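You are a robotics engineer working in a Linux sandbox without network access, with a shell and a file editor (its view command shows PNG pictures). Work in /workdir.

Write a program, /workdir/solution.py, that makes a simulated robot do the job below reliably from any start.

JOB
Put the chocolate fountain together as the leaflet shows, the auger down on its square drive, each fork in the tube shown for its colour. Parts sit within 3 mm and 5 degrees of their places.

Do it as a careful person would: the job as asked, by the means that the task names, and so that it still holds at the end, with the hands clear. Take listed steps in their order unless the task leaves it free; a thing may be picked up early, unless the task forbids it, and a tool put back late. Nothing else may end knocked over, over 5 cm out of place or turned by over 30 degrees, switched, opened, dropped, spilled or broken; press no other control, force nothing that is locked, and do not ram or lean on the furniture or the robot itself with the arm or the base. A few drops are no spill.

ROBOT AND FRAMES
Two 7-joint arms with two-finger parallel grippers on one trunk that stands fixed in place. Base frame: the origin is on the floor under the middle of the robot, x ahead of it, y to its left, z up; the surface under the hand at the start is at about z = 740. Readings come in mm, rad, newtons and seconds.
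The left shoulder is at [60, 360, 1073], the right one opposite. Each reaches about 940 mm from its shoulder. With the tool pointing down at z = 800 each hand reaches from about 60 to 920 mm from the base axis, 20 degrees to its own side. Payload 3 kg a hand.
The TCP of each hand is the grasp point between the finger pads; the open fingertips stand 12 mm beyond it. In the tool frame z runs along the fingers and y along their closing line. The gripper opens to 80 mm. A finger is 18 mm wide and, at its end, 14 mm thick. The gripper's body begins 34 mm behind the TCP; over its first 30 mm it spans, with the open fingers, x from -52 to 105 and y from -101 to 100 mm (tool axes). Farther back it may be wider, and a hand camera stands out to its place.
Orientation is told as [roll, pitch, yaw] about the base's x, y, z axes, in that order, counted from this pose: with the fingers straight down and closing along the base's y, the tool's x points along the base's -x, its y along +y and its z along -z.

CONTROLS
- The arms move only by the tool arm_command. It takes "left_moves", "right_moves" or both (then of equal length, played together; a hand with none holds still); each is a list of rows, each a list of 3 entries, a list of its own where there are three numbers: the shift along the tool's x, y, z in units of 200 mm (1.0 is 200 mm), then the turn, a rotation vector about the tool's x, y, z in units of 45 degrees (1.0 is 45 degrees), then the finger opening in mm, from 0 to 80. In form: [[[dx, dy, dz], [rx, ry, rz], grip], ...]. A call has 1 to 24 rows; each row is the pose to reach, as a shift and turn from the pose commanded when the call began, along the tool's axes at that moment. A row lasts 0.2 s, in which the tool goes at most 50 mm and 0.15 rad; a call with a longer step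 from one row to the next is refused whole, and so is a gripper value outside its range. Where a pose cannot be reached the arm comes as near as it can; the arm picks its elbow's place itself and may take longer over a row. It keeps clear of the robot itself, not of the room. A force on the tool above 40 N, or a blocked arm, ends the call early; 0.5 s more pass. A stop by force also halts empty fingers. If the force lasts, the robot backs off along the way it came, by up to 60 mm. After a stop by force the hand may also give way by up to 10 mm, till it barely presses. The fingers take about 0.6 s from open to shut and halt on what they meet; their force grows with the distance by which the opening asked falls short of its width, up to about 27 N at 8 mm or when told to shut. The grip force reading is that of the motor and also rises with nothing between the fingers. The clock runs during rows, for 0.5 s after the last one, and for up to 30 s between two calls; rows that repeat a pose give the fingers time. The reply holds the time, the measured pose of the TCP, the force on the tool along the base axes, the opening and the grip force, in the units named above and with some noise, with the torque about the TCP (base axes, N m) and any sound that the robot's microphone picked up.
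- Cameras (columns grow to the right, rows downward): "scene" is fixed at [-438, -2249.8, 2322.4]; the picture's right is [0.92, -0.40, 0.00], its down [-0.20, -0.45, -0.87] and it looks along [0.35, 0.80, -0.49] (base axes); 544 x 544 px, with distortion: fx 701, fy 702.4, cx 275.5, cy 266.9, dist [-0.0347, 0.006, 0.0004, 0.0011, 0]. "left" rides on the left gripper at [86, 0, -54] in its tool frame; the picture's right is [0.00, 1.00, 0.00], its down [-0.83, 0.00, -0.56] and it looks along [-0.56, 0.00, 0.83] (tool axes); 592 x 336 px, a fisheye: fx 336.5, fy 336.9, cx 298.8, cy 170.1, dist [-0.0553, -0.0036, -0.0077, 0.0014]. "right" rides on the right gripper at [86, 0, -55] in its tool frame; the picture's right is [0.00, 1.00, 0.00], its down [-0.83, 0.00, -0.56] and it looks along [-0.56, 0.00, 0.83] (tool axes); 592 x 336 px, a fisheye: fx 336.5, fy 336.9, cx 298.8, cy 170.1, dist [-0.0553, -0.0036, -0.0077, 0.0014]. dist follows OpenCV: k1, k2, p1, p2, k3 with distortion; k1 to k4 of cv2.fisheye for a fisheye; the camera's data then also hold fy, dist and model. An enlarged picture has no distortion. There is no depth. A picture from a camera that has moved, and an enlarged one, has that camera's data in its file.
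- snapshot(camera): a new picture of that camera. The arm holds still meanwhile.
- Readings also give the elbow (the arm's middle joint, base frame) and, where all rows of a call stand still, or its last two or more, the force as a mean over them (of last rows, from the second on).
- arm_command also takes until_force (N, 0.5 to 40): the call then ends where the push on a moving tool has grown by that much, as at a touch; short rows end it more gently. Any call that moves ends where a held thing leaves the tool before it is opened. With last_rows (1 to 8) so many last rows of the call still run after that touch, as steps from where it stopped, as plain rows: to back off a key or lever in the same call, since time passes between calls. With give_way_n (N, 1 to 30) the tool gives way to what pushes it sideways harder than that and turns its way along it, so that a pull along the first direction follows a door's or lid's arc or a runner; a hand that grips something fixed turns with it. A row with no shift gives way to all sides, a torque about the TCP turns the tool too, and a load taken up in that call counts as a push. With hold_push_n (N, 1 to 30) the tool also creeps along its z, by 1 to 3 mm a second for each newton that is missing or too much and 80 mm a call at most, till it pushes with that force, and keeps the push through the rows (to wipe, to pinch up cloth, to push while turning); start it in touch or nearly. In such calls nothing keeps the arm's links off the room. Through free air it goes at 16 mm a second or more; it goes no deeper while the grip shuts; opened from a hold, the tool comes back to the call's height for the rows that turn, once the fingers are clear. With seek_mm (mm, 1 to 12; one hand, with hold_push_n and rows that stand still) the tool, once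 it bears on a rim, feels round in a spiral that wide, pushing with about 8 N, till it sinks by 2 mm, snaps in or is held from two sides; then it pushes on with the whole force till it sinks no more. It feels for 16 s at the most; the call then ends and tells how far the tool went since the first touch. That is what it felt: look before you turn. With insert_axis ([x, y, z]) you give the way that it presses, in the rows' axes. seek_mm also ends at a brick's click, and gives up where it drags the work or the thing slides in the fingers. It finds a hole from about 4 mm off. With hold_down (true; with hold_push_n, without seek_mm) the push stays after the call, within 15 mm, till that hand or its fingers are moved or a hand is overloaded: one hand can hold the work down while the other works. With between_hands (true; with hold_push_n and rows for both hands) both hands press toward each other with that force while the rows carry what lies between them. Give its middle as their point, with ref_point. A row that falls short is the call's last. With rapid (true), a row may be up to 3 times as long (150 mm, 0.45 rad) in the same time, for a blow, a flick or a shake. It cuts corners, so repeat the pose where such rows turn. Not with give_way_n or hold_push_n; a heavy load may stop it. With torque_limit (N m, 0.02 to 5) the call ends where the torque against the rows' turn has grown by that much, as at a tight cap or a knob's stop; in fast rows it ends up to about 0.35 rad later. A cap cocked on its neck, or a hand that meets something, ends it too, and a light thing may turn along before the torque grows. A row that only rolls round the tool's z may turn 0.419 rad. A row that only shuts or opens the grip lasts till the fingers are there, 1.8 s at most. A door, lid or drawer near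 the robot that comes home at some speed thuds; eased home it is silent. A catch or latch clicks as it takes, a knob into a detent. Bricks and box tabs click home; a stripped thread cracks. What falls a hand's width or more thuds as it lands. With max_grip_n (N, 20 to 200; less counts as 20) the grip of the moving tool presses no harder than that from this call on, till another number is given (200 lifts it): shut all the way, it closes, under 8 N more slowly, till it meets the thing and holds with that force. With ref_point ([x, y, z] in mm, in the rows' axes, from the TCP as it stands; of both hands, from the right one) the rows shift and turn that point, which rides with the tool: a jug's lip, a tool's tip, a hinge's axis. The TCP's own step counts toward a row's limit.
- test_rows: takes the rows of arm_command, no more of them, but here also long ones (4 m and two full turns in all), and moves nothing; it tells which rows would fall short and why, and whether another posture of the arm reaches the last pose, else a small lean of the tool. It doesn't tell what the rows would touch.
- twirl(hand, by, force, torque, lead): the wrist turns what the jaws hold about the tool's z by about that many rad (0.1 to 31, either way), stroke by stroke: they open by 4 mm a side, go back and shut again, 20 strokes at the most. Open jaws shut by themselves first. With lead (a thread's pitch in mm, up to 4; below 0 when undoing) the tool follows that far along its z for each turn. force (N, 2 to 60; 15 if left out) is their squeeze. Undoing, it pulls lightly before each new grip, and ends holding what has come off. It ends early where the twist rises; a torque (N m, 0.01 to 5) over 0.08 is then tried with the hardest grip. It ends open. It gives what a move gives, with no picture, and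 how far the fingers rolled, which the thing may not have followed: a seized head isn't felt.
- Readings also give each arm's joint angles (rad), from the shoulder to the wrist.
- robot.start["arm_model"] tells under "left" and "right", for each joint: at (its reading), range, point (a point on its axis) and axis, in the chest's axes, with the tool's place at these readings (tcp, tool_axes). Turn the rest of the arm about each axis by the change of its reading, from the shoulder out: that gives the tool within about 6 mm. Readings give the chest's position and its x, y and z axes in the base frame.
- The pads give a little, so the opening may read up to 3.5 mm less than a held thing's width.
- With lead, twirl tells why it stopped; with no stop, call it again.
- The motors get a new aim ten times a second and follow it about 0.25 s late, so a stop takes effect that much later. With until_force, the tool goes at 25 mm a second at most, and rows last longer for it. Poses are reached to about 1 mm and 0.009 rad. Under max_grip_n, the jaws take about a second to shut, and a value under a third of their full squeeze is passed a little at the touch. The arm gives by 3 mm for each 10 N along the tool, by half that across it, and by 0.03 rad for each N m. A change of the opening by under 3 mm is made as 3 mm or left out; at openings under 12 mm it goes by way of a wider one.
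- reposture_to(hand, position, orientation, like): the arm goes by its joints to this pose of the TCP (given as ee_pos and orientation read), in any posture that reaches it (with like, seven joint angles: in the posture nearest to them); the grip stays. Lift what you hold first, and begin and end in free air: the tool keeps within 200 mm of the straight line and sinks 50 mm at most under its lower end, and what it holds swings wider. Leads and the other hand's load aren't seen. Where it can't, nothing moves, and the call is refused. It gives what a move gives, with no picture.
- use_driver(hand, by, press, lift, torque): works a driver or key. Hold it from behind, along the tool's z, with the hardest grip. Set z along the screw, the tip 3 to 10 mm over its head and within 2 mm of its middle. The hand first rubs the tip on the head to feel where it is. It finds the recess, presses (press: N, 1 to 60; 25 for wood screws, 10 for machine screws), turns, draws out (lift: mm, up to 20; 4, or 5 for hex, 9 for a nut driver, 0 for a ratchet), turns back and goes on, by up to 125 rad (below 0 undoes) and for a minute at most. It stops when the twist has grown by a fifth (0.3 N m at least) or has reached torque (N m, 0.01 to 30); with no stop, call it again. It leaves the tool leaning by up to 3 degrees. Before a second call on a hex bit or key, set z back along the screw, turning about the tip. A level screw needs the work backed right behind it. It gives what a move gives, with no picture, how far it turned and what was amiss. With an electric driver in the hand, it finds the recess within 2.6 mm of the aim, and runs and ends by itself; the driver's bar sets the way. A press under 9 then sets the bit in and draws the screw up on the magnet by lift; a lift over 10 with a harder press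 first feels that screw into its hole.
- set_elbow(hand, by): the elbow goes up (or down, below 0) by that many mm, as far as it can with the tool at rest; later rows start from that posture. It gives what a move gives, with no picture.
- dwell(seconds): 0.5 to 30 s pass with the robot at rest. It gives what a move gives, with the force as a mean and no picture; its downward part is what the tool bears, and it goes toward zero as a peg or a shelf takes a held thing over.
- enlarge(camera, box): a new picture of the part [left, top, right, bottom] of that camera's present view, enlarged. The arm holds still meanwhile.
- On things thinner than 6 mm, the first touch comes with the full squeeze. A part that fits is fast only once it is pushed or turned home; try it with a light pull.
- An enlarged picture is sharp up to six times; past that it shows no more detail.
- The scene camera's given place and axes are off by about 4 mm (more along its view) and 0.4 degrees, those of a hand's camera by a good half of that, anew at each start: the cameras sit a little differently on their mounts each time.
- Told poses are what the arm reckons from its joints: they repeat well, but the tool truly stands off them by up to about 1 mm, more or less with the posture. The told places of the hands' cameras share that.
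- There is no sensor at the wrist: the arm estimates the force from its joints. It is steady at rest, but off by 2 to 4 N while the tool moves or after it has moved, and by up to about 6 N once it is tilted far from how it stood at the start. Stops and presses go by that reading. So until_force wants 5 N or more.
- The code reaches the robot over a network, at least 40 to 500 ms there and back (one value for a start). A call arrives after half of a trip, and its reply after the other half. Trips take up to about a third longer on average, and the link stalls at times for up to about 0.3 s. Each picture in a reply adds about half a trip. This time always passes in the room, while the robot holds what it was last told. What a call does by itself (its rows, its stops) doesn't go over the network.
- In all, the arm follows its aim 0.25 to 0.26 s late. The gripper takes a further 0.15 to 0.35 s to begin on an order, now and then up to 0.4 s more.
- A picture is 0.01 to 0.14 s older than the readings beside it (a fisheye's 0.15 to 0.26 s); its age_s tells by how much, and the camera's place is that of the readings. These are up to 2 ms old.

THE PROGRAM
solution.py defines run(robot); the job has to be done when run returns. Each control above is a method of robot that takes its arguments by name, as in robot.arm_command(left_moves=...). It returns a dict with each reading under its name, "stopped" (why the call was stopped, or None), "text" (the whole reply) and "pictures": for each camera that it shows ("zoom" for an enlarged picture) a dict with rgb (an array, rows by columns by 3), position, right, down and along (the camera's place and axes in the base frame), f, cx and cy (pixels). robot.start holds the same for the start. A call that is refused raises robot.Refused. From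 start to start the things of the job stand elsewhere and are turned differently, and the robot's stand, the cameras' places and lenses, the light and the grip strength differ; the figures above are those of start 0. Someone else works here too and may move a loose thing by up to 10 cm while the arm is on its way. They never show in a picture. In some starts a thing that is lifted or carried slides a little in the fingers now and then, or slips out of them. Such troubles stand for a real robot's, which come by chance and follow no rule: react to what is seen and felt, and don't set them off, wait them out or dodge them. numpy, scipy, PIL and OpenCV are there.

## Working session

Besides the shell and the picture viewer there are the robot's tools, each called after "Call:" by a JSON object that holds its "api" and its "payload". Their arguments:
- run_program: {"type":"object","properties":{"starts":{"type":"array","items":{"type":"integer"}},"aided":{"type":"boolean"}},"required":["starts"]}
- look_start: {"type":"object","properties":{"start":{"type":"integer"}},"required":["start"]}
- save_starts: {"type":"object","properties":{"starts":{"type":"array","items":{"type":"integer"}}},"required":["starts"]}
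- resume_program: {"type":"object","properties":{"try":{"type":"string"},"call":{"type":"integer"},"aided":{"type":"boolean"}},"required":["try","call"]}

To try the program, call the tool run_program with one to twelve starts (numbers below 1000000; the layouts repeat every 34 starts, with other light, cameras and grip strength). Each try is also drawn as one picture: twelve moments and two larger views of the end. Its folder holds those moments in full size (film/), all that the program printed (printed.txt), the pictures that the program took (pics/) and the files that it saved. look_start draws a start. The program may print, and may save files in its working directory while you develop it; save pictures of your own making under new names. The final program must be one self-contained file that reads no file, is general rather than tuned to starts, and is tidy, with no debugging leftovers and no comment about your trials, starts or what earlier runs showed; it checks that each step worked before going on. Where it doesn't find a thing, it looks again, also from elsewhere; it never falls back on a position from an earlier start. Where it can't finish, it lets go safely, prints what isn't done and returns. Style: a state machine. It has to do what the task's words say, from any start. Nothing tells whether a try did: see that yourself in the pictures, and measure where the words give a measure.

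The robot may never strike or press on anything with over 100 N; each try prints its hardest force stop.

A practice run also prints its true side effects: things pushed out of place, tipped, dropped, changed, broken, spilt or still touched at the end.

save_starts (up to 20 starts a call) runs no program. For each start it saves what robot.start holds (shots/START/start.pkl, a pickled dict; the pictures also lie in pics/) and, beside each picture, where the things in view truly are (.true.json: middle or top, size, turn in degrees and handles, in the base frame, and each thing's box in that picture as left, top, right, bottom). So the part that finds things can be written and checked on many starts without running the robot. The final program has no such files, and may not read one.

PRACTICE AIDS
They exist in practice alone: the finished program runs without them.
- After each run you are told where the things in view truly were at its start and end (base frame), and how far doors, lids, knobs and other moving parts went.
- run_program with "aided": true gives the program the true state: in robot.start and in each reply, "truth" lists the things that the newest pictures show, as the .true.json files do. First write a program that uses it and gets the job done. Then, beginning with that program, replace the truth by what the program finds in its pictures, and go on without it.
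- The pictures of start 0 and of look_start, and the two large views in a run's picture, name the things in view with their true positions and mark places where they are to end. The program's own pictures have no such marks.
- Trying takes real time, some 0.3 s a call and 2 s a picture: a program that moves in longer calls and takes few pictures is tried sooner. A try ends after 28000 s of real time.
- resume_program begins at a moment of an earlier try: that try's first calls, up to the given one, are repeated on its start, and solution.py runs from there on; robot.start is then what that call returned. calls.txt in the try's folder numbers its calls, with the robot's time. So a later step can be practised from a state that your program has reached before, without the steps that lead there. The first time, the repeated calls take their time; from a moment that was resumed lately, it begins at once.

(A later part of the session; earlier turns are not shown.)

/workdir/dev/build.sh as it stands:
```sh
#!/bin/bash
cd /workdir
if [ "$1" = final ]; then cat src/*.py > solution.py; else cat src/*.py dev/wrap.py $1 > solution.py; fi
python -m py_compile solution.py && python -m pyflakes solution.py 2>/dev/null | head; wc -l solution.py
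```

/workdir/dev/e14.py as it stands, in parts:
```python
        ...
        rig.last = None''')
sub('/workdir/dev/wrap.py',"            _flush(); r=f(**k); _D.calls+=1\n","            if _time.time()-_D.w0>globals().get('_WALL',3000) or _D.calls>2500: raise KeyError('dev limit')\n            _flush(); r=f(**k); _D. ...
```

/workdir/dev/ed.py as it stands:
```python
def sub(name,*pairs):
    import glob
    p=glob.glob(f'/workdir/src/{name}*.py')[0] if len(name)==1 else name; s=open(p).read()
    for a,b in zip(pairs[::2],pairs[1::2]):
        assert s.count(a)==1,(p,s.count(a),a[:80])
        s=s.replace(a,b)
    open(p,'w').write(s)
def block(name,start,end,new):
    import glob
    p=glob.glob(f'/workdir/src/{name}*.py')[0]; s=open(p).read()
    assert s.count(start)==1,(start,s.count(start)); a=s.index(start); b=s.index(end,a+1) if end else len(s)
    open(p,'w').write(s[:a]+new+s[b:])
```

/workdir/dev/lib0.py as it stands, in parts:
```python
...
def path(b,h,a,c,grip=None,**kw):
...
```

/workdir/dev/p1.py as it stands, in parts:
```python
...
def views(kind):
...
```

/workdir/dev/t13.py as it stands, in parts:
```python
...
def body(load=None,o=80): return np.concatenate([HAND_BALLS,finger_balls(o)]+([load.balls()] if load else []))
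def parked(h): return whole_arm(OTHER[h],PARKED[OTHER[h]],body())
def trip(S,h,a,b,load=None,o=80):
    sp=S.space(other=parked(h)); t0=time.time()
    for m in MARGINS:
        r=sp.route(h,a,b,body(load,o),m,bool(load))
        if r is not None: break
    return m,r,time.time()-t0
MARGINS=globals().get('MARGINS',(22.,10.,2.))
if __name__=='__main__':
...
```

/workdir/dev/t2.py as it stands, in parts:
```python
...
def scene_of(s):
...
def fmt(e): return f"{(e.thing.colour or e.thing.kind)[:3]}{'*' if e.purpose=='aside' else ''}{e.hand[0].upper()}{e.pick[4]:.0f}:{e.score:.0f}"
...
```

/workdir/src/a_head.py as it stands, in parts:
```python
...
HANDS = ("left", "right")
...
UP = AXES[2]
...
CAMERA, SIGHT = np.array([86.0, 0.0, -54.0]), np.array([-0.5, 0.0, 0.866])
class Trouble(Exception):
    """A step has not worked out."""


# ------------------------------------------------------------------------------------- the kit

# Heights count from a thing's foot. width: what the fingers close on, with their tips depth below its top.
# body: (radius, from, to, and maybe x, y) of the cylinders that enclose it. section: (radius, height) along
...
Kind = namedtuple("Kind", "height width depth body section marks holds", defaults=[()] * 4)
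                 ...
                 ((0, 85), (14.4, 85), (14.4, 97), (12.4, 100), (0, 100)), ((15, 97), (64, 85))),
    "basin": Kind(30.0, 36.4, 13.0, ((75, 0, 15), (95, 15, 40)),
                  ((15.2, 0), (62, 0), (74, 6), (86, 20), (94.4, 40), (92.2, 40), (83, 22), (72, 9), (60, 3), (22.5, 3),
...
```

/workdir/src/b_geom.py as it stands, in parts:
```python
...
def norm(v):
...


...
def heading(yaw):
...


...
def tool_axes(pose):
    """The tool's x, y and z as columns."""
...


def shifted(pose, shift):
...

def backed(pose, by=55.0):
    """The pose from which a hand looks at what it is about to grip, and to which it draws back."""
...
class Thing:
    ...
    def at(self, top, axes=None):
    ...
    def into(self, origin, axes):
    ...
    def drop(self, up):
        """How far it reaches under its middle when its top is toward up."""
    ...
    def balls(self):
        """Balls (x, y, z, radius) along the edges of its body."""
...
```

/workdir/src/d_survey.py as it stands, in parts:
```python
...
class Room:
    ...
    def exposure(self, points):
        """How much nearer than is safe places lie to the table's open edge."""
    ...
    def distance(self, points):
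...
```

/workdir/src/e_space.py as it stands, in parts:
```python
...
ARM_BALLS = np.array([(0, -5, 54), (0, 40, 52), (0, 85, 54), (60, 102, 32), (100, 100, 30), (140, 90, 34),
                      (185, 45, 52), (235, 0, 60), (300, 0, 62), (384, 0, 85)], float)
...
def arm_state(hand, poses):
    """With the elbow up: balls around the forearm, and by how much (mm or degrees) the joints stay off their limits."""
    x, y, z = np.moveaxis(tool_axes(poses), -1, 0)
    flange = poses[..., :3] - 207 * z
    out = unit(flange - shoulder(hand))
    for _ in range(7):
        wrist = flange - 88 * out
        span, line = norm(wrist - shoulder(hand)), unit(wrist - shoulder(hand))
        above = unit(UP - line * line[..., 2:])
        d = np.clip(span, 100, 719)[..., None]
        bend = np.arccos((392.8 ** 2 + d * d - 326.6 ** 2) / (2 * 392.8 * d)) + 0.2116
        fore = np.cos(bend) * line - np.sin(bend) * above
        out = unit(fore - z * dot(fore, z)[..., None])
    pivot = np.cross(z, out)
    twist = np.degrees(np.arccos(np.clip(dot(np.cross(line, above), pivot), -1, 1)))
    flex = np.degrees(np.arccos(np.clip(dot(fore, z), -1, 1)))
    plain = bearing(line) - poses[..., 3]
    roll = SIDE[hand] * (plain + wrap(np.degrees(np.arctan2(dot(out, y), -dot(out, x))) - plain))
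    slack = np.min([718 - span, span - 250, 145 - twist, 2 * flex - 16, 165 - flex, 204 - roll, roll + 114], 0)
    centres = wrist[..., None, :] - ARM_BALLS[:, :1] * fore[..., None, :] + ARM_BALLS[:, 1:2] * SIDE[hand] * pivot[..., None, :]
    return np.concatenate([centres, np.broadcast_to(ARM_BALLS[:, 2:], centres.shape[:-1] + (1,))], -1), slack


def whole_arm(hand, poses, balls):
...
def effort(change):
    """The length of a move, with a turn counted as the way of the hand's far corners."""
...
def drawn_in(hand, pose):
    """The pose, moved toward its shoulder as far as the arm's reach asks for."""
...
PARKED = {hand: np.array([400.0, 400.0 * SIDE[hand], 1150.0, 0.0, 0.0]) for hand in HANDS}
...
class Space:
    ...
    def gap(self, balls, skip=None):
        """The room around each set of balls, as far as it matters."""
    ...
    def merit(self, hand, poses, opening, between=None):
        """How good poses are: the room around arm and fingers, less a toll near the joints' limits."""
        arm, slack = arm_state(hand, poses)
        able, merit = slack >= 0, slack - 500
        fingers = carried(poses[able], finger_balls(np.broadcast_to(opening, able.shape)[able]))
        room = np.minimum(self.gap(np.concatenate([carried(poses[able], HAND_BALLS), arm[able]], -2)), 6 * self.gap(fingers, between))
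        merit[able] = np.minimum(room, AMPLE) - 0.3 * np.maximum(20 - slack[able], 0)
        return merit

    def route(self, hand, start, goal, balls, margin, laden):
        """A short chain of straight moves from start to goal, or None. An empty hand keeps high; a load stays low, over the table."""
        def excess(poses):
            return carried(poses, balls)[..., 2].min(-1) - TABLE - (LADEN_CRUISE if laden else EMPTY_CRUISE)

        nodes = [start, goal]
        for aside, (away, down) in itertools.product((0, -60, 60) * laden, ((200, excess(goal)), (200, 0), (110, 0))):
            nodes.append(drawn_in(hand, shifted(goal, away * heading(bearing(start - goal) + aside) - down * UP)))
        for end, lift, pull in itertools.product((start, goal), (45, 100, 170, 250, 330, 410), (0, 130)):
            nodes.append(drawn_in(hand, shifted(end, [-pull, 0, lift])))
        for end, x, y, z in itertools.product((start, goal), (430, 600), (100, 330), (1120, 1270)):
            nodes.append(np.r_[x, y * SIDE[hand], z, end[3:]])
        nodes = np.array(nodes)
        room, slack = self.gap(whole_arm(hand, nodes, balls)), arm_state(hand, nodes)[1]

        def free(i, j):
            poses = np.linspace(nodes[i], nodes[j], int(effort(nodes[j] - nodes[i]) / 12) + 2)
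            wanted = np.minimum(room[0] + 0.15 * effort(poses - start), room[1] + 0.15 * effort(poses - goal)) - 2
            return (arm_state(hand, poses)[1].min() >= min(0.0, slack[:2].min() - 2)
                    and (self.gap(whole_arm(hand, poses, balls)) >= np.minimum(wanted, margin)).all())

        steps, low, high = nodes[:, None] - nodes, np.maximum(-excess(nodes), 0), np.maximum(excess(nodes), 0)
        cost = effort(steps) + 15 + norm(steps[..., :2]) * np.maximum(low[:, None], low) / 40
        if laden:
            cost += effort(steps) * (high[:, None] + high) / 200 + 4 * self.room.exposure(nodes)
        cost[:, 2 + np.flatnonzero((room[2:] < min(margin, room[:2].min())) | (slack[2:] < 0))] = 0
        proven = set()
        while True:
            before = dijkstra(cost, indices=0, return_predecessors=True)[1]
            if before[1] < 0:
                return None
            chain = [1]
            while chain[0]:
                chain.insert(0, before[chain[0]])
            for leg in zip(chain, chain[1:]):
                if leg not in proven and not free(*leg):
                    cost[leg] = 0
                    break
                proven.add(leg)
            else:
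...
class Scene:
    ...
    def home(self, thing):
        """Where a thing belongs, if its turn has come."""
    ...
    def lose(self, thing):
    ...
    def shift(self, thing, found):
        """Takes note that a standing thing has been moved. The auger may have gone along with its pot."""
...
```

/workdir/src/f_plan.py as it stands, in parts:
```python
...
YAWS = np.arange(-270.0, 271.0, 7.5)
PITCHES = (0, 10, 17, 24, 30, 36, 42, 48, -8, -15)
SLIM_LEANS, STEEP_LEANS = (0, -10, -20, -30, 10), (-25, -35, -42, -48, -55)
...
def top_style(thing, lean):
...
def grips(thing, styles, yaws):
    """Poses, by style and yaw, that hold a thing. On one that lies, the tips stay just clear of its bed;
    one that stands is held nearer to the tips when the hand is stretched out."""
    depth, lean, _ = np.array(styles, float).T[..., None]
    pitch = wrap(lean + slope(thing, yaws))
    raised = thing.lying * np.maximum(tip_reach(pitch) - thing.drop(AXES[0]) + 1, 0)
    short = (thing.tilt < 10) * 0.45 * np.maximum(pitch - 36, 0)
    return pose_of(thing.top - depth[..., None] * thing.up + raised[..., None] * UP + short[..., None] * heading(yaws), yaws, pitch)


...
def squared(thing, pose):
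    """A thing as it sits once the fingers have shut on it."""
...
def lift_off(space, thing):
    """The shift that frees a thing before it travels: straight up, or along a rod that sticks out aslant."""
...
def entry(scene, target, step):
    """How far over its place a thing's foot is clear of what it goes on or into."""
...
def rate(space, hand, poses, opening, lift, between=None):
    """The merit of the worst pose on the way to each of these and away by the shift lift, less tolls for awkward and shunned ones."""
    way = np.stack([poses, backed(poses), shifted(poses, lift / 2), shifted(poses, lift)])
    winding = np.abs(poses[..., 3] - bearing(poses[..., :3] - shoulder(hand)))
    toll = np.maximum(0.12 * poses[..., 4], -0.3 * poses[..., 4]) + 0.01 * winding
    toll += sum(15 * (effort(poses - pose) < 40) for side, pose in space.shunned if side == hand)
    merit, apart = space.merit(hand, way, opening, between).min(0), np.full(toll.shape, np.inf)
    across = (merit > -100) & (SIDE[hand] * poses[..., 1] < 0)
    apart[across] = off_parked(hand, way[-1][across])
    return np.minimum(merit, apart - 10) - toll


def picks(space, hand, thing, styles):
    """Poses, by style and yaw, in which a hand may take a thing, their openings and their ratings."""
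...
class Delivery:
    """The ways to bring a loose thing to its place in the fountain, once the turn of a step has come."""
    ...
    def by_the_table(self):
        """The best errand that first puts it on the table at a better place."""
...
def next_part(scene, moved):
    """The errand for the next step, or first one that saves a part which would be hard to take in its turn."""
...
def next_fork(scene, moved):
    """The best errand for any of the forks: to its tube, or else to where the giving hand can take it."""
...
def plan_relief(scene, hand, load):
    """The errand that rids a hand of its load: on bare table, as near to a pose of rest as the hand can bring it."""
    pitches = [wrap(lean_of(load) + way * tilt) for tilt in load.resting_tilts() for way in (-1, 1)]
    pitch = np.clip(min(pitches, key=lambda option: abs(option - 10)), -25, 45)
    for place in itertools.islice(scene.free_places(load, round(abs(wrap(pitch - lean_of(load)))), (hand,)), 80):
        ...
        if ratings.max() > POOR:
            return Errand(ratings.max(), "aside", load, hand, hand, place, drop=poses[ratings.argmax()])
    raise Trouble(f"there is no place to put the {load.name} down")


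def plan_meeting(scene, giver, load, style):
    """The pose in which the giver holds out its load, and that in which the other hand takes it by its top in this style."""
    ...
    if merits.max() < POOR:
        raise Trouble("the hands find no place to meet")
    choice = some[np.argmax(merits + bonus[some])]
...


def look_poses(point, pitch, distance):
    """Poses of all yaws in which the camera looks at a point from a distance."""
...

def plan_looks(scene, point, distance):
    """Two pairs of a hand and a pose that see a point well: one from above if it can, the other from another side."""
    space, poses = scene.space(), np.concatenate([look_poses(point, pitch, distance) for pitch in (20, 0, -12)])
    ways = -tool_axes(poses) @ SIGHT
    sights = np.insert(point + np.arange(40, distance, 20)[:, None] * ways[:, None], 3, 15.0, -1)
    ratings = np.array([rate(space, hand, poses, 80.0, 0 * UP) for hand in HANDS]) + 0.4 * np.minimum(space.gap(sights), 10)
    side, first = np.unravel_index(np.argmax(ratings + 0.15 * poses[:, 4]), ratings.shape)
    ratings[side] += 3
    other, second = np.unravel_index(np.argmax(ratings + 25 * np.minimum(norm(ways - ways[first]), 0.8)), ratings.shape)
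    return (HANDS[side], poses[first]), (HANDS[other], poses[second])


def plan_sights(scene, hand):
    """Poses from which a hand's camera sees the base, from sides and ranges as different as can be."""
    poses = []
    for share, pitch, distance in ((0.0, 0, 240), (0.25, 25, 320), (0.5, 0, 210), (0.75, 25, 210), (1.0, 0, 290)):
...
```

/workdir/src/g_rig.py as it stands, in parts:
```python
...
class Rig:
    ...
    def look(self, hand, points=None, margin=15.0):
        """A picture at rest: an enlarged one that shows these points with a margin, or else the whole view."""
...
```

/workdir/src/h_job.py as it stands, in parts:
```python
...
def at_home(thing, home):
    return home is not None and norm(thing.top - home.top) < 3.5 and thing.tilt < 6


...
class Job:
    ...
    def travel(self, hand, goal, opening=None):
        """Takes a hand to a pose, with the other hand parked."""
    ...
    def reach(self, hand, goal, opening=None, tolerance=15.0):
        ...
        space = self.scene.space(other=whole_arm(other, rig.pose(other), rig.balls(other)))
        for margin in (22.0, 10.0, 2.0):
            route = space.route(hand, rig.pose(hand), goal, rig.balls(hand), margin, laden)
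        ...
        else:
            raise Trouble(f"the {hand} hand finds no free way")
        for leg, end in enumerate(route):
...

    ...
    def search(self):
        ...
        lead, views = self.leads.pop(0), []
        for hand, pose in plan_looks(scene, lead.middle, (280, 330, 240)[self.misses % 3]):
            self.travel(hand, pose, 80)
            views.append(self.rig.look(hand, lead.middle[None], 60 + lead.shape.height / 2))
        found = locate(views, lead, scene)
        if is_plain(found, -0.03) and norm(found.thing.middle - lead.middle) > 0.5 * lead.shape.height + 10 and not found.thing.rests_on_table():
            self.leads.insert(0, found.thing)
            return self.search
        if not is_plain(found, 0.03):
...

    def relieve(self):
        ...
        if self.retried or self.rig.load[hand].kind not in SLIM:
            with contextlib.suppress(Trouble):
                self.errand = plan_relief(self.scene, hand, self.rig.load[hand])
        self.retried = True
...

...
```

```bash
cd /workdir/; cp -r src dev/src_0945; cat > /tmp/e1.py <<'EOF'
import sys; sys.path.insert(0,'/workdir/dev')
from ed import *
sub('e','''    """With the elbow up: balls around the forearm, and by how much (mm or degrees) the joints stay off their limits."""''',
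'''    """With the elbow up: balls around the forearm, by how much (mm or degrees) the joints stay off their limits, and the wrist's bend."""''',
'''    return np.concatenate([centres, np.broadcast_to(ARM_BALLS[:, 2:], centres.shape[:-1] + (1,))], -1), slack
''','''    return np.concatenate([centres, np.broadcast_to(ARM_BALLS[:, 2:], centres.shape[:-1] + (1,))], -1), slack, flex
''',
'        arm, slack = arm_state(hand, poses)\n','        arm, slack, _ = arm_state(hand, poses)\n',
'''        """A short chain of straight moves from start to goal, or None. An empty hand keeps high; a load stays low, over the table."""''',
'''        """A short chain of straight moves from start to goal, or None. An empty hand keeps high; a load stays low, over the table.
        The wrist stays bent, as the elbow swings aside when it passes through straight."""''',
'''        nodes = np.array(nodes)
''','''        if min(start[4], goal[4]) < -25:
            nodes += [np.r_[node[:4], 0] for node in nodes if node[4] < -25]
        nodes = np.array(nodes)
''',
'''        if laden:
            cost += effort''','''        bends = arm_state(hand, nodes + np.linspace(0.1, 0.9, 5)[:, None, None, None] * steps)[2]
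        cost += effort(steps) * np.maximum(35 - bends, 0).mean(0) / 3
        if laden:
            cost += effort''')
sub('h','for margin in (22.0, 10.0, 2.0):','for margin in (22.0, 10.0, 2.0, -4.0):')
block('f','def plan_looks','def plan_sights','''def plan_looks(scene, point, distance):
    """Two pairs of a hand and a pose that see a point well: one from above if it can, the other from another side. None if out of sight."""
    space, poses = scene.space(), np.concatenate([look_poses(point, pitch, distance) for pitch in (45, 20, 0, -12, -30)])
    ways = -tool_axes(poses) @ SIGHT
    sights = np.insert(point + np.arange(40, distance, 20)[:, None] * ways[:, None], 3, 15.0, -1)
    ratings = np.array([rate(space, hand, poses, 80.0, 0 * UP) for hand in HANDS]) + 0.4 * np.minimum(space.gap(sights), 10)
    if ratings.max() < -20:
        return None
    side, first = np.unravel_index(np.argmax(ratings + 30 * ways[:, 2]), ratings.shape)
    ratings[side] += 3
    other, second = np.unravel_index(np.argmax(ratings + 25 * np.minimum(norm(ways - ways[first]), 0.8)), ratings.shape)
    return (HANDS[side], poses[first]), (HANDS[other], poses[second])


''')
EOF
python /tmp/e1.py; sed -i 's/(22.,10.,2.))/(22.,10.,2.,-4.))/' dev/t13.py; timeout 250 python dev/t13.py | cut -c1-250 | head -20
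cat > dev/t14.py <<'EOF'
from t13 import *
np.set_printoptions(suppress=True,precision=0,linewidth=200)
def show(S,h,a,b,load=None,o=80):
    m,r,t=trip(S,h,a,b,load,o)
    if r is None: print('   NONE',h,a,b); return
    P=np.concatenate([np.linspace(u,v,20) for u,v in zip([a,*r],r)]); _,sl,fl=arm_state(h,P)
    print(f'   {h} m{m:.0f} {t:.1f}s flex {fl.min():.0f} slack {sl.min():.0f} len {sum(effort(v-u) for u,v in zip([a,*r],r)):.0f}',a,*r)
for s in map(int,sys.argv[1:]):
    S=scene_of(s); moved=Counter(); S.built=9; S.loose=[t for t in S.loose if t.colour]; print(s)
    while S.loose and len(S.planted)<2:
        e=next_fork(S,moved)
        if e.purpose=='aside': moved[e.thing.name]+=1; S.lose(e.thing); S.loose.append(e.target); continue
        S.lose(e.thing); load=squared(e.thing,e.pick).into(e.pick[:3],tool_axes(e.pick))
        g,t=plan_meeting(S,e.hand,load,top_style(load,e.drop[4]))
        show(S,e.hand,shifted(e.pick,30*UP),g,load,13); show(S,e.hand,backed(g),PARKED[e.hand])
        S.planted.append(e.thing.colour)
EOF
timeout 300 python dev/t14.py 28 24 20 1 2 | cut -c1-260
```

```text
right [ 850. -134.  945.  150.   45.] [18.] 32.98349760202274 60.604307488959876 (22.0, array([[ 530.,  -20., 1105.,    0.,  -10.],
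       [ 720., -134., 1045.,  150.,   45.],
       [ 850., -134.,  990.,  150.,   45.],
       [ 850., -134.,  945.,  150.,   45.]]), 0.14182424545288086)
right [ 810. -253.  910.   30.  -30.] [16.] 53.23752105406926 24.00976246669343 (22.0, array([[ 680., -253., 1010.,   30.,    0.],
       [ 810., -253.,  910.,   30.,  -30.]]), 0.06642532348632812)
right [ 838. -128.  994.  150.   45.] [18.] 39.11938875906526 67.74705095764773 (22.0, array([[ 530.,  -20., 1105.,    0.,  -10.],
       [ 708., -128., 1039.,  150.,   45.],
       [ 838., -128.,  994.,  150.,   45.]]), 0.11196160316467285)
right [ 772. -274.  935.   30.  -30.] [16.] 64.72958400757655 22.40512698970869 (22.0, array([[ 642., -274., 1035.,   30.,    0.],
       [ 772., -274.,  980.,   30.,  -30.],
       [ 772., -274.,  935.,   30.,  -30.]]), 0.06778573989868164)
right [ 854. -150.  907.  158.   45.] [18.] 16.57582002124707 44.59601957186108 (22.0, array([[ 600., -100., 1120.,    0.,  -10.],
       [ 600., -100., 1120.,  158.,   45.],
       [ 854., -150., 1007.,  158.,   45.],
       [ 854., -150.,  907.,  158.,   45.]]), 0.16773223876953125)
right [ 840. -235.  890.   30.  -30.] [16.] 57.60545431810053 27.01214369332714 (22.0, array([[ 840., -235.,  890.,   30.,  -30.]]), 0.07399201393127441)
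0.6829719543457031 (-4.0, array([[ 791.,  568.,  853.,  180.,   48.],
       [ 524.,   74., 1027.,  -30.,   48.]]), 1.7837960720062256)
(0, 0, 0) 1.0 6.0 | (0, 0, 45) 1.0 6.0 | (0, 0, 100) 3.0 -7.0 | (0, 0, 170) 3.0 -22.0 | (0, -30, 0) -26.0 3.0 | (0, -30, 45) -26.0 3.0 | (0, -30, 100) -6.0 1.0 | (0, -30, 170) 33.0 -23.0 | (-40, 0, 0) -1.0 9.0 | (-40, 0, 45) -1.0 7.0 | (-40, 0, 100) 
28
   left m22 0.3s flex 42 slack 20 len 765 [ 591. -245.  798. -183.   10.] [ 591. -245.  843. -183.   10.] [ 461. -245.  843. -183.   10.] [ 366.   53.  906. -120.  -80.] [ 520.  180.  940. -120.  -80.]
   left m22 0.1s flex 57 slack 56 len 534 [ 547.  227.  950. -120.  -80.] [ 547.  227. 1050. -120.    0.] [ 400.  400. 1150.    0.    0.]
   left m22 0.3s flex 33 slack 19 len 824 [ 589. -281.  799. -206.   17.] [ 589. -281.  844. -206.   17.] [ 459. -281.  844. -206.   17.] [ 364.   55.  906. -105.  -73.] [ 520.  180.  940. -105.  -73.]
   left m22 0.1s flex 45 slack 58 len 447 [ 534.  231.  956. -105.  -73.] [ 534.  231. 1056. -105.  -73.] [ 400.  400. 1150.    0.    0.]
24
   right m22 0.1s flex 44 slack 35 len 391 [ 659. -235.  798.  178.   -8.] [ 659. -235.  843.  178.   -8.] [450. -90. 940. 120. -98.]
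   right m22 0.1s flex 45 slack 37 len 586 [ 477. -137.  932.  120.  -98.] [ 477. -137. 1102.  120.  -98.] [ 400. -400. 1150.    0.    0.]
   left m22 0.2s flex 27 slack 37 len 666 [447. -62. 783. -22.   0.] [447. -62. 883. -22.   0.] [ 462.  -11.  910. -120.    0.] [ 413.  155.  940. -120.  -90.] [ 520.  180.  940. -120.  -90.]
   left m22 0.1s flex 49 slack 46 len 548 [ 548.  228.  940. -120.  -90.] [ 548.  228. 1110. -120.  -90.] [ 400.  400. 1150.    0.    0.]
20
   right m22 0.1s flex 31 slack 35 len 325 [ 653. -243.  796.  180.    0.] [ 653. -243.  842.  180.    0.] [ 520. -180.  940.  120.  -90.]
   right m22 0.1s flex 49 slack 46 len 548 [ 548. -228.  940.  120.  -90.] [ 548. -228. 1110.  120.  -90.] [ 400. -400. 1150.    0.    0.]
   right m22 0.1s flex 56 slack 37 len 385 [ 653. -171.  798.  180.  -15.] [ 653. -171.  843.  180.  -15.] [ 450. -180.  940.   90. -105.]
   right m22 0.1s flex 47 slack 36 len 512 [ 450. -233.  926.   90. -105.] [ 450. -233. 1026.   90.    0.] [ 400. -400. 1150.    0.    0.]
1
   right m22 0.1s flex 33 slack 50 len 309 [ 664. -233.  796.  151.    0.] [ 664. -233.  842.  151.    0.] [ 520. -180.  940.  120.  -90.]
   right m22 0.1s flex 49 slack 46 len 548 [ 548. -228.  940.  120.  -90.] [ 548. -228. 1110.  120.  -90.] [ 400. -400. 1150.    0.    0.]
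   right m22 0.1s flex 30 slack 45 len 308 [ 647. -264.  796.  151.    0.] [ 647. -264.  842.  151.    0.] [ 520. -180.  940.  120.  -90.]
   right m22 0.1s flex 49 slack 46 len 548 [ 548. -228.  940.  120.  -90.] [ 548. -228. 1110.  120.  -90.] [ 400. -400. 1150.    0.    0.]
2
   right m22 0.1s flex 33 slack 23 len 347 [ 668. -266.  796.  190.    0.] [ 668. -266.  842.  190.    0.] [ 520. -180.  940.  120.  -90.]
   right m22 0.1s flex 49 slack 46 len 548 [ 548. -228.  940.  120.  -90.] [ 548. -228. 1110.  120.  -90.] [ 400. -400. 1150.    0.    0.]
   right m22 0.1s flex 32 slack 26 len 332 [ 654. -233.  796.  190.    0.] [ 654. -233.  842.  190.    0.] [ 520. -180.  940.  120.  -90.]
   right m22 0.1s flex 49 slack 46 len 548 [ 548. -228.  940.  120.  -90.] [ 548. -228. 1110.  120.  -90.] [ 400. -400. 1150.    0.    0.]
```

```bash
cd /workdir/; grep -n -B4 -A6 "STOP" runs/027_start31/log.txt | cut -c1-220 | head -50; grep -n -B3 -A3 "STOP" runs/027_start24/log.txt | cut -c1-220 | head -70
```

```text
17-[88 t144] sight_tower
18-   fit#94 base 0.69 d[-0.1  0.2  0.3] up[0. 0.] ERR[-1.7  2.5  0.3] tilt0 dyaw-0.5
19-[94 t165] take seat basin left 22 pick[561.5 218.5 769.  -15.    0. ] drop[596.5 -32.2 854.  -37.5   0. ]
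20-   fit#99 basin 0.58 d[-0.3  1.8 -0.3] up[0. 0.] ERR[ 0.2  1.3 -0.3] tilt0
21:   STOP 103 stopped in row 1 (left hand): the force on the tool passed its limit at 40 N (the readings are from after the  [[561.0, 220.4, 768.7]]
22-[104 t180] seat
23-   fit#109 basin 0.72 d[ 0.1  0.1 -0.7] up[ 0.6 -0.4] 2nd 0.72 ERR[-0.1  0.4 -1.3] tilt0
24-   down#111 high -0.6 foot-off [ 0.2 -0.6] yaw -38 F[0.4, -0.2, 1.0]
25-[111 t192] check_seated
26-   fit#115 basin 0.61 d[ 0.3 -0.3 -1.3] up[0. 0.] ERR[-0.3  0.7 -1.3] tilt0
27-[115 t196] sight_tower
```

```bash
cd /workdir/; for s in 15 25 26; do echo == $s; grep -n -B2 -A0 "^[a-z_]*: " runs/027_start$s/log.txt | grep -v "forks, from" | cut -c1-200 | tail -n +3; done
```

```text
== 15
39:take: the large tier is not where it was
--
76-[366 t586] seat
77-   STOP 367 stopped in row 1 (right hand): the held thing left the tool; the commanded pose is now the measured one [[854.2, -353.6, 830.8]]
78:seat: the riser has slipped out of the fingers
--
180-[874 t1349] check_seated
181-   fit#878 blue fork 0.86 d[ 1.9 -2.2  2. ] up[0. 0.] ERR[ 1.1 -1.4  2. ] tilt0
182:check_seated: the blue fork is not seen in its place
== 25
51:seat: the riser has slipped out of the fingers
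== 26
31:take: the riser has slipped out of the fingers
--
106-[454 t862] take seat crown left 17 pick[719.   59.5 773.9  52.5  30. ] drop[ 552.    32.5 1042.9  -30.    30. ]
107-   fit#461 crown 0.06 d[-10.9   4.    0.1] up[0. 0.] ERR[-74.9   0.5   0.6] tilt0
108:take: the crown is not where it was
```

```bash
cd /workdir/; cat > /tmp/e2.py <<'EOF'
import sys; sys.path.insert(0,'/workdir/dev')
from ed import *
sub('a','''    """A step has not worked out."""
''','''    """A step has not worked out."""


class NoWay(Trouble):
    """A step cannot be planned."""
''','Kind(30.0, 36.4, 13.0,','Kind(30.0, 36.4, 12.0,')
sub('e','def route(self, hand, start, goal, balls, margin, laden):','def route(self, hand, start, goal, balls, laden, margin, leeway):',
'''        The wrist stays bent, as the elbow swings aside when it passes through straight."""''',
'''        The wrist stays bent, as the elbow swings aside when it passes through straight. The margin is kept except near a tight end,
        and with more leeway the way may stay tight for longer."""''',
'''            wanted = np.minimum(room[0] + 0.15 * effort(poses - start), room[1] + 0.15 * effort(poses - goal)) - 2
''','''            wanted = np.min(room[:2] + np.maximum(0.15 * effort(poses[:, None] - nodes[:2]) - leeway, -4), 1)
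''',
'''(room[2:] < min(margin, room[:2].min()))''','''(room[2:] < min(margin, room[:2].min() - 4))''')
sub('f','''from another side. None if out of sight."""''','''from another side."""''',
'''        return None
    side, first''','''        raise NoWay("no camera can look there")
    side, first''',
'raise Trouble(f"there is no place to put','raise NoWay(f"there is no place to put',
'raise Trouble("the hands find','raise NoWay("the hands find',
'''15 * (effort(poses - pose) < 40) for side''','''15 * (effort(way - pose) < 40).any(0) for side''')
sub('h','''        for margin in (22.0, 10.0, 2.0, -4.0):
            route = space.route(hand, rig.pose(hand), goal, rig.balls(hand), margin, laden)
''','''        for margin, leeway in ((22, 2), (10, 2), (10, 30), (2, 30)):
            route = space.route(hand, rig.pose(hand), goal, rig.balls(hand), laden, margin, leeway)
''','''            raise Trouble(f"the {hand} hand finds no free way")''','''            self.scene.shunned.append((hand, goal))
            raise NoWay(f"the {hand} hand finds no free way")''',
'''        for hand, pose in plan_looks(scene, lead.middle, (280, 330, 240)[self.misses % 3]):
            self.travel(hand, pose, 80)
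            views.append(self.rig.look(hand, lead.middle[None], 60 + lead.shape.height / 2))
''','''        try:
            for hand, pose in plan_looks(scene, lead.middle, (280, 330, 240)[self.misses % 3]):
                self.travel(hand, pose, 80)
                views.append(self.rig.look(hand, lead.middle[None], 60 + lead.shape.height / 2))
        except NoWay:
            return self.search
''','''            with contextlib.suppress(Trouble):
                self.errand = plan_relief''','''            with contextlib.suppress(NoWay):
                self.errand = plan_relief''',
'''norm(thing.top - home.top) < 3.5 and''','''norm(thing.top - home.top) < (6.0 if thing.colour else 3.5) and''')
sub('/workdir/dev/t13.py','r=sp.route(h,a,b,body(load,o),m,bool(load))','r=sp.route(h,a,b,body(load,o),bool(load),*m)','(22.,10.,2.,-4.))','((22, 2), (10, 2), (10, 30), (2, 30)))')
sub('/workdir/dev/t14.py','m{m:.0f}','m{m}')
EOF
python /tmp/e2.py; timeout 250 python dev/t13.py | cut -c1-250 | tail -5 | head -4; cat > dev/t15.py <<'EOF'
from t13 import *
np.set_printoptions(suppress=True,precision=0,linewidth=200)
# random moves of one part by up to 100 mm, whole plan with routes
rng=np.random.default_rng(int(sys.argv[1]))
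for it in range(int(sys.argv[2])):
    s=int(rng.integers(34)); S=scene_of(s); moved=Counter()
    parts=[t for t in S.loose if t.kind not in('fork','auger')]; th=parts[rng.integers(len(parts))]
    for k in range(200):
        d=rng.uniform(60,100)*heading(rng.uniform(0,360)); new=th.at(th.top+d); o=S.space(without=th)
        p=new.balls()[:,:3]; 
        if min(t.distance(p).min() for t in o.things)>12 and S.room.distance(p+[0,0,30]).min()>10 and p[:,0].min()>S.room.edge+5 and S.room.exposure(new.top)<100 and (new.top[0]>th.top[0] or abs(new.top[1]-50)>abs(th.top[1]-50)): break
    S.shift(th,new); line=f'{s} {th.kind} {th.top[:2]}->{new.top[:2]} '; t0=time.time()
    try:
        L=plan_looks(S,new.middle,280)
        for h,p in L:
            m,r,_=trip(S,h,PARKED[h],p); line+=' look!' if r is None else ''
    except NoWay: line+=' NOLOOK'
    for n in range(20):
        if S.built>=9: break
        e=next_part(S,moved)
        if e.purpose=='aside' or e.score<8: line+=' '+fmt(e)
        if e.score<-40: line+=' FAIL'; break
        m,r,_=trip(S,e.hand,PARKED[e.hand],backed(e.pick),None,e.opening)
        if r is None or m[0]<10 or m[1]>2: line+=f' [to {e.thing.kind} {m} {r is not None}]'
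        S.lose(e.thing); load=e.thing.into(e.pick[:3],tool_axes(e.pick)); a=shifted(e.pick,lift_off(S.space(),e.thing))
        b=drawn_in(e.hand,shifted(e.drop,(40 if e.purpose=='aside' else entry(S,e.target,S.built)+25)*UP))
        m,r,_=trip(S,e.hand,a,b,load,e.style.width)
        if r is None or m[0]<10 or m[1]>2: line+=f' [with {e.thing.kind} {m} {r is not None}]'
        if e.purpose=='aside': moved[e.thing.name]+=1; S.loose.append(e.target)
        else: S.built+=1
    print(line,f'({time.time()-t0:.0f}s)',flush=True)
EOF
(timeout 500 python dev/t15.py 1 25 > /tmp/t15a.txt 2>&1 &); timeout 500 python dev/t15.py 2 25 > /tmp/t15b.txt 2>&1; cat /tmp/t15a.txt /tmp/t15b.txt | cut -c1-200
```

```text
right [ 840. -235.  890.   30.  -30.] [16.] 57.60545431810053 27.01214369332714 ((22, 2), array([[ 840., -235.,  890.,   30.,  -30.]]), 0.06947970390319824)
0.6829719543457031 ((10, 30), array([[ 791.,  568.,  853.,  180.,   48.],
       [ 394.,   74., 1072.,  -30.,   48.],
       [ 524.,   74., 1027.,  -30.,   48.]]), 1.814340353012085)
16 large [533. 455.]->[534. 394.]  medL36:-9 (11s)
28 large [595. 499.]->[674. 489.]  (10s)
25 crown [745. -54.]->[783.   6.]  cro*L-8:10 (15s)
10 crown [767. -77.]->[827. -23.]  cro*R24:19 (13s)
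14 large [457. 447.]->[551. 471.]  risR48:8 [to small (2, 30) True] (15s)
24 large [537. 449.]->[609. 479.]  cro*L17:21 risR48:8 augL-35:2 (15s)
15 medium [924. 482.]->[962. 423.]  medL48:-511 FAIL (8s)
19 large [628. 520.]->[630. 440.]  (11s)
1 riser [ 543. -381.]->[ 505. -466.]  cro*R10:23 (14s)
25 small [769. 186.]->[675. 203.]  cro*L10:22 (14s)
20 riser [ 888. -282.]->[ 851. -330.]  (10s)
8 medium [823. 396.]->[804. 488.]  ris*L10:19 sma*L17:22 croR48:5 (14s)
15 riser [ 911. -271.]->[ 940. -352.]  (10s)
33 crown [726.  29.]->[809.  42.]  medL36:4 (11s)
16 medium [915. 472.]->[960. 386.]  medL48:-509 FAIL (9s)
15 crown [784. -54.]->[786.  32.]  (10s)
23 small [795. 173.]->[828. 113.]  sma*L-8:19 cro*L17:20 augL-35:-21 (14s)
10 basin [484. 238.]->[453. 307.]  (11s)
1 medium [807. 507.]->[859. 450.]  cro*R10:23 (12s)
10 medium [701. 444.]->[651. 521.]  (10s)
32 large [643. 559.]->[711. 557.]  medL36:1 [with crown (2, 30) False] (18s)
2 riser [ 791. -152.]->[ 854. -121.]  augL-48:1 (10s)
30 riser [ 639. -312.]->[ 572. -352.]  cro*L0:23 (13s)
28 riser [ 582. -362.]->[ 531. -399.]  (10s)
27 medium [928. 569.]->[992. 592.]  medL48:-564 FAIL (8s)
18 riser [ 441. -283.]->[ 361. -316.]  (11s)
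8 riser [ 689. -372.]->[ 718. -302.]  ris*L10:19 sma*L17:22 croR48:5 (15s)
11 riser [ 686. -134.]->[ 748. -185.]  cro*L10:10 (13s)
29 small [746. 169.]->[811. 136.]  (11s)
7 riser [ 922. -145.]->[ 864. -219.]  (13s)
15 riser [ 855. -354.]->[ 788. -399.]  (11s)
16 small [789. 208.]->[829. 134.]  sma*L-8:22 medL36:-9 (14s)
15 riser [ 855. -354.]->[ 917. -339.]  risR30:6 (11s)
17 medium [858. 410.]->[921. 363.]  cro*L17:21 (13s)
10 small [723. 210.]->[797. 198.]  (11s)
26 large [647. 530.]->[711. 538.]  medL48:-4 (13s)
29 small [746. 169.]->[685. 189.]  (11s)
18 riser [ 856. -230.]->[ 771. -232.]  (10s)
15 crown [784. -54.]->[704. -95.]  (11s)
29 large [507. 479.]->[585. 461.]  (11s)
18 riser [775. -88.]->[ 796. -183.]  (11s)
2 basin [664. 275.]->[736. 279.]  augL-48:1 (10s)
20 small [778. 189.]->[838. 212.]  (11s)
17 crown [799.  16.]->[835.  64.]  (10s)
32 riser [ 680. -289.]->[ 774. -312.]  medL36:1 [with crown (2, 30) False] (16s)
9 basin [577. 360.]->[661. 396.]  (11s)
28 riser [ 756. -181.]->[ 718. -249.]  (10s)
33 crown [726.  29.]->[787.  20.]  medL36:4 (12s)
```

```bash
cd /workdir/; cat > dev/t16.py <<'EOF'
from t13 import *
np.set_printoptions(suppress=True,precision=0,linewidth=200)
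S=scene_of(32); S.built=8; S.loose=[t for t in S.loose if t.kind in('crown','fork')]
e=next_part(S,Counter()); print(fmt(e),e.pick,e.drop,S.base.top,e.thing.top,S.room.leaflet)
S.lose(e.thing); load=e.thing.into(e.pick[:3],tool_axes(e.pick)); a=shifted(e.pick,lift_off(S.space(),e.thing))
b=drawn_in(e.hand,shifted(e.drop,(entry(S,e.target,S.built)+25)*UP)); print(a,b)
for p in (a,b): print(S.space(other=parked(e.hand)).gap(whole_arm(e.hand,p,body(load,57))),S.space().gap(whole_arm(e.hand,p,body(load,57))),arm_state(e.hand,p)[1:])
print(trip(S,e.hand,a,b,load,57))
for dx,dy,dz in itertools.product((0,-60,-130),(0,),(0,45,100,170,250)):
        q=shifted(a,[dx,dy,dz]); print((dx,dy,dz),S.space().gap(whole_arm(e.hand,q,body(load,57))).round(),np.round(arm_state(e.hand,q)[1:]),end=' | ')
EOF
python dev/t16.py; grep -n "take seat crown" -A4 runs/026_start32/log.txt | cut -c1-200
```

```text
croL30:8 [736.  71. 774.  45.  30.] [ 579.   68. 1043.  -52.   30.] [579.  68. 840.] [736.  71. 773.] [825.  80.]
[736.  71. 804.  45.  30.] [ 579.   68. 1115.  -52.   30.]
23.64771270751953 23.64771270751953 (np.float64(18.79743331233408), np.float64(77.14555011517284))
37.9110221862793 37.9110221862793 (np.float64(49.64291787993045), np.float64(109.58749789670642))
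((2, 30), None, 2.971381664276123)
(0, 0, 0) 24.0 [19. 77.] | (0, 0, 45) 31.0 [22. 80.] | (0, 0, 100) 32.0 [22. 84.] | (0, 0, 170) -31.0 [15. 91.] | (0, 0, 250) -50.0 [  1. 103.] | (-60, 0, 0) -20.0 [67. 66.] | (-60, 0, 45) -5.0 [65. 69.] | (-60, 0, 100) 7.0 [63. 73.] | (-60, 0, 170) -31.0 [60. 80.] | (-60, 0, 250) -50.0 [55. 88.] | (-130, 0, 0) -36.0 [70. 57.] | (-130, 0, 45) -19.0 [68. 61.] | (-130, 0, 100) -15.0 [65. 65.] | (-130, 0, 170) -15.0 [61. 72.] | (-130, 0, 250) -4.0 [57. 81.] | 107:[465 t751] take seat crown left 25 pick[380.1 -90.6 771.  -52.5   0. ] drop[ 580.5   66.7 1040.   -30.     0. ]
108-   fit#472 crown 0.66 d[-0.9  0.4  0.2] up[0. 0.] ERR[0.3 0.8 0.7] tilt0
109-[479 t772] seat
110-   fit#484 crown 0.53 d[-0.2  0.9 -0.3] up[-0.3  0.4] 2nd 0.51 ERR[-0.1  0.1  0.4] tilt0
111-   down#490 high 0.3 foot-off [0.1 1. ] yaw -30 F[-0.1, 0.6, 0.2]
```

```bash
cd /workdir/; cat > /tmp/e3.py <<'EOF'
import sys; sys.path.insert(0,'/workdir/dev')
from ed import *
sub('e','laden, margin, leeway):','laden, margin, leeway, strays):',
'''        and with more leeway the way may stay tight for longer."""''','''        and with more leeway the way may stay tight for longer. strays: how many places around each end are tried at random."""''',
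'''        if min(start[4], goal[4]) < -25:
''','''        for end in (start, goal):
            nodes += list(end + np.random.default_rng(0).uniform([-200, -160, 0, -45, 0], [40, 160, 260, 45, 0], (strays, 5)))
        if min(start[4], goal[4]) < -25:
''',
'''        while True:
            before = dijkstra(cost, indices=0, return_predecessors=True)[1]
            if before[1] < 0:
                return None
''','''        for _ in range(1500):
            before = dijkstra(cost, indices=0, return_predecessors=True)[1]
            if before[1] < 0:
                break
''')
sub('h','''        for margin, leeway in ((22, 2), (10, 2), (10, 30), (2, 30)):
            route = space.route(hand, rig.pose(hand), goal, rig.balls(hand), laden, margin, leeway)
''','''        for care in ((22, 2, 0), (10, 2, 0), (10, 2, 50), (10, 30, 50), (2, 30, 50)):
            route = space.route(hand, rig.pose(hand), goal, rig.balls(hand), laden, *care)
''')
sub('/workdir/dev/t13.py','((22, 2), (10, 2), (10, 30), (2, 30))','((22, 2, 0), (10, 2, 0), (10, 2, 50), (10, 30, 50), (2, 30, 50))')
sub('f','PITCHES = (0, 10, 17, 24, 30, 36, 42, 48, -8, -15)','PITCHES = (0, 10, 17, 24, 30, 36, 42, 48, 55, 61, -8, -15)','0.45 * np.maximum(pitch - 36, 0)','0.45 * np.clip(pitch - 36, 0, 12)')
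EOF
python /tmp/e3.py; python dev/t16.py | head -8 | cut -c1-200;  timeout 250 python dev/t13.py | cut -c1-250 | tail -5 | head -4
cat > dev/t17.py <<'EOF'
from t13 import *
np.set_printoptions(suppress=True,precision=0,linewidth=200)
for s,kind,xy in ((15,'medium',(962,423)),(16,'medium',(960,386)),(27,'medium',(992,592)),(16,'medium',(915,472)),(7,'riser',(936,-180)),(7,'riser',(975,-230))):
    S=scene_of(s); th=max([t for t in S.loose if t.kind==kind],key=lambda t:t.top[0]); new=th.at(np.r_[xy,th.top[2]]); S.shift(th,new)
    D=Delivery(S,new,4 if kind=='medium' else 5); print(s,S.room.far,S.room.left,fmt(D.direct),D.direct.pick,D.limit)
    for h in HANDS:
        P,o,r=picks(S.space(),h,new,D.styles); print('  ',h,[(int(st.lean),int(x)) for st,x in zip(D.styles,r.max(1)) if x>-560])
    a=D.by_the_table(); print('   aside',a.score,a.pick,a.drop)
EOF
python dev/t17.py
```

```text
croL30:8 [736.  71. 774.  45.  30.] [ 579.   68. 1043.  -52.   30.] [579.  68. 840.] [736.  71. 773.] [825.  80.]
[736.  71. 804.  45.  30.] [ 579.   68. 1115.  -52.   30.]
23.64771270751953 23.64771270751953 (np.float64(18.79743331233408), np.float64(77.14555011517284))
37.9110221862793 37.9110221862793 (np.float64(49.64291787993045), np.float64(109.58749789670642))
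((10, 2, 50), array([[ 736.,   71.,  904.,   45.,   30.],
       [ 578.,  187.,  945.,   27.,   30.],
       [ 502.,  205., 1132.,  -22.,   30.],
       [ 579.,   68., 1115.,  -52.,   30.]]), 2.6915969848632812)
right [ 840. -235.  890.   30.  -30.] [16.] 57.60545431810053 27.01214369332714 ((22, 2, 0), array([[ 840., -235.,  890.,   30.,  -30.]]), 0.07471442222595215)
0.6829719543457031 ((10, 30, 50), array([[ 791.,  568.,  853.,  180.,   48.],
       [ 492.,  216., 1060.,    3.,   48.],
       [ 524.,   74., 1027.,  -30.,   48.]]), 3.5431835651397705)
15 1068.0 585.0 medL48:-511 [ 957.  422.  778. -172.   48.] 21.872477937026495
   left [(17, -555), (24, -539), (30, -529), (36, -521), (42, -514), (48, -511), (55, -514), (61, -517)]
   right []
   aside -inf None None
16 1068 585 medL48:-509 [ 955.  385.  778. -172.   48.] 21.883241118648332
   left [(17, -551), (24, -536), (30, -525), (36, -518), (42, -511), (48, -508), (55, -511), (61, -514), (-15, -557)]
   right []
   aside -inf None None
27 1068.0 685.0 medL48:-564 [ 987.  591.  778. -165.   48.] 21.872522512762835
   left []
   right []
   aside -inf None None
16 1068 585 medL36:-9 [ 915.  472.  778. -158.   36.] 21.883241118648332
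   left [(10, -532), (17, -514), (24, -46), (30, -34), (36, -9), (42, -13), (48, -20), (55, -25), (61, -34), (-8, -537), (-15, -519)]
   right []
   aside -inf None None
7 1018.0 635.0 risR55:-14 [ 932. -183.  801. -142.   55.] 24.99962032053922
   left []
   right [(17, -542), (24, -526), (30, -514), (36, -506), (42, -72), (48, -15), (55, -14), (61, -18), (-15, -548)]
   aside -inf None None
7 1018.0 635.0 risR48:-523 [ 970. -231.  802.  188.   48.] 24.99962032053922
   left []
   right [(24, -555), (30, -544), (36, -535), (42, -527), (48, -522), (55, -524), (61, -527)]
   aside -inf None None
```

```bash
cd /workdir/; cat > /tmp/e4.py <<'EOF'
import sys; sys.path.insert(0,'/workdir/dev')
from ed import *
sub('f','PITCHES = (0, 10, 17, 24, 30, 36, 42, 48, 55, 61, -8, -15)','PITCHES = (0, 10, 17, 24, 30, 36, 42, 48, -8, -15)')
EOF
python /tmp/e4.py; dev/build.sh
```

```text
2190 solution.py
```

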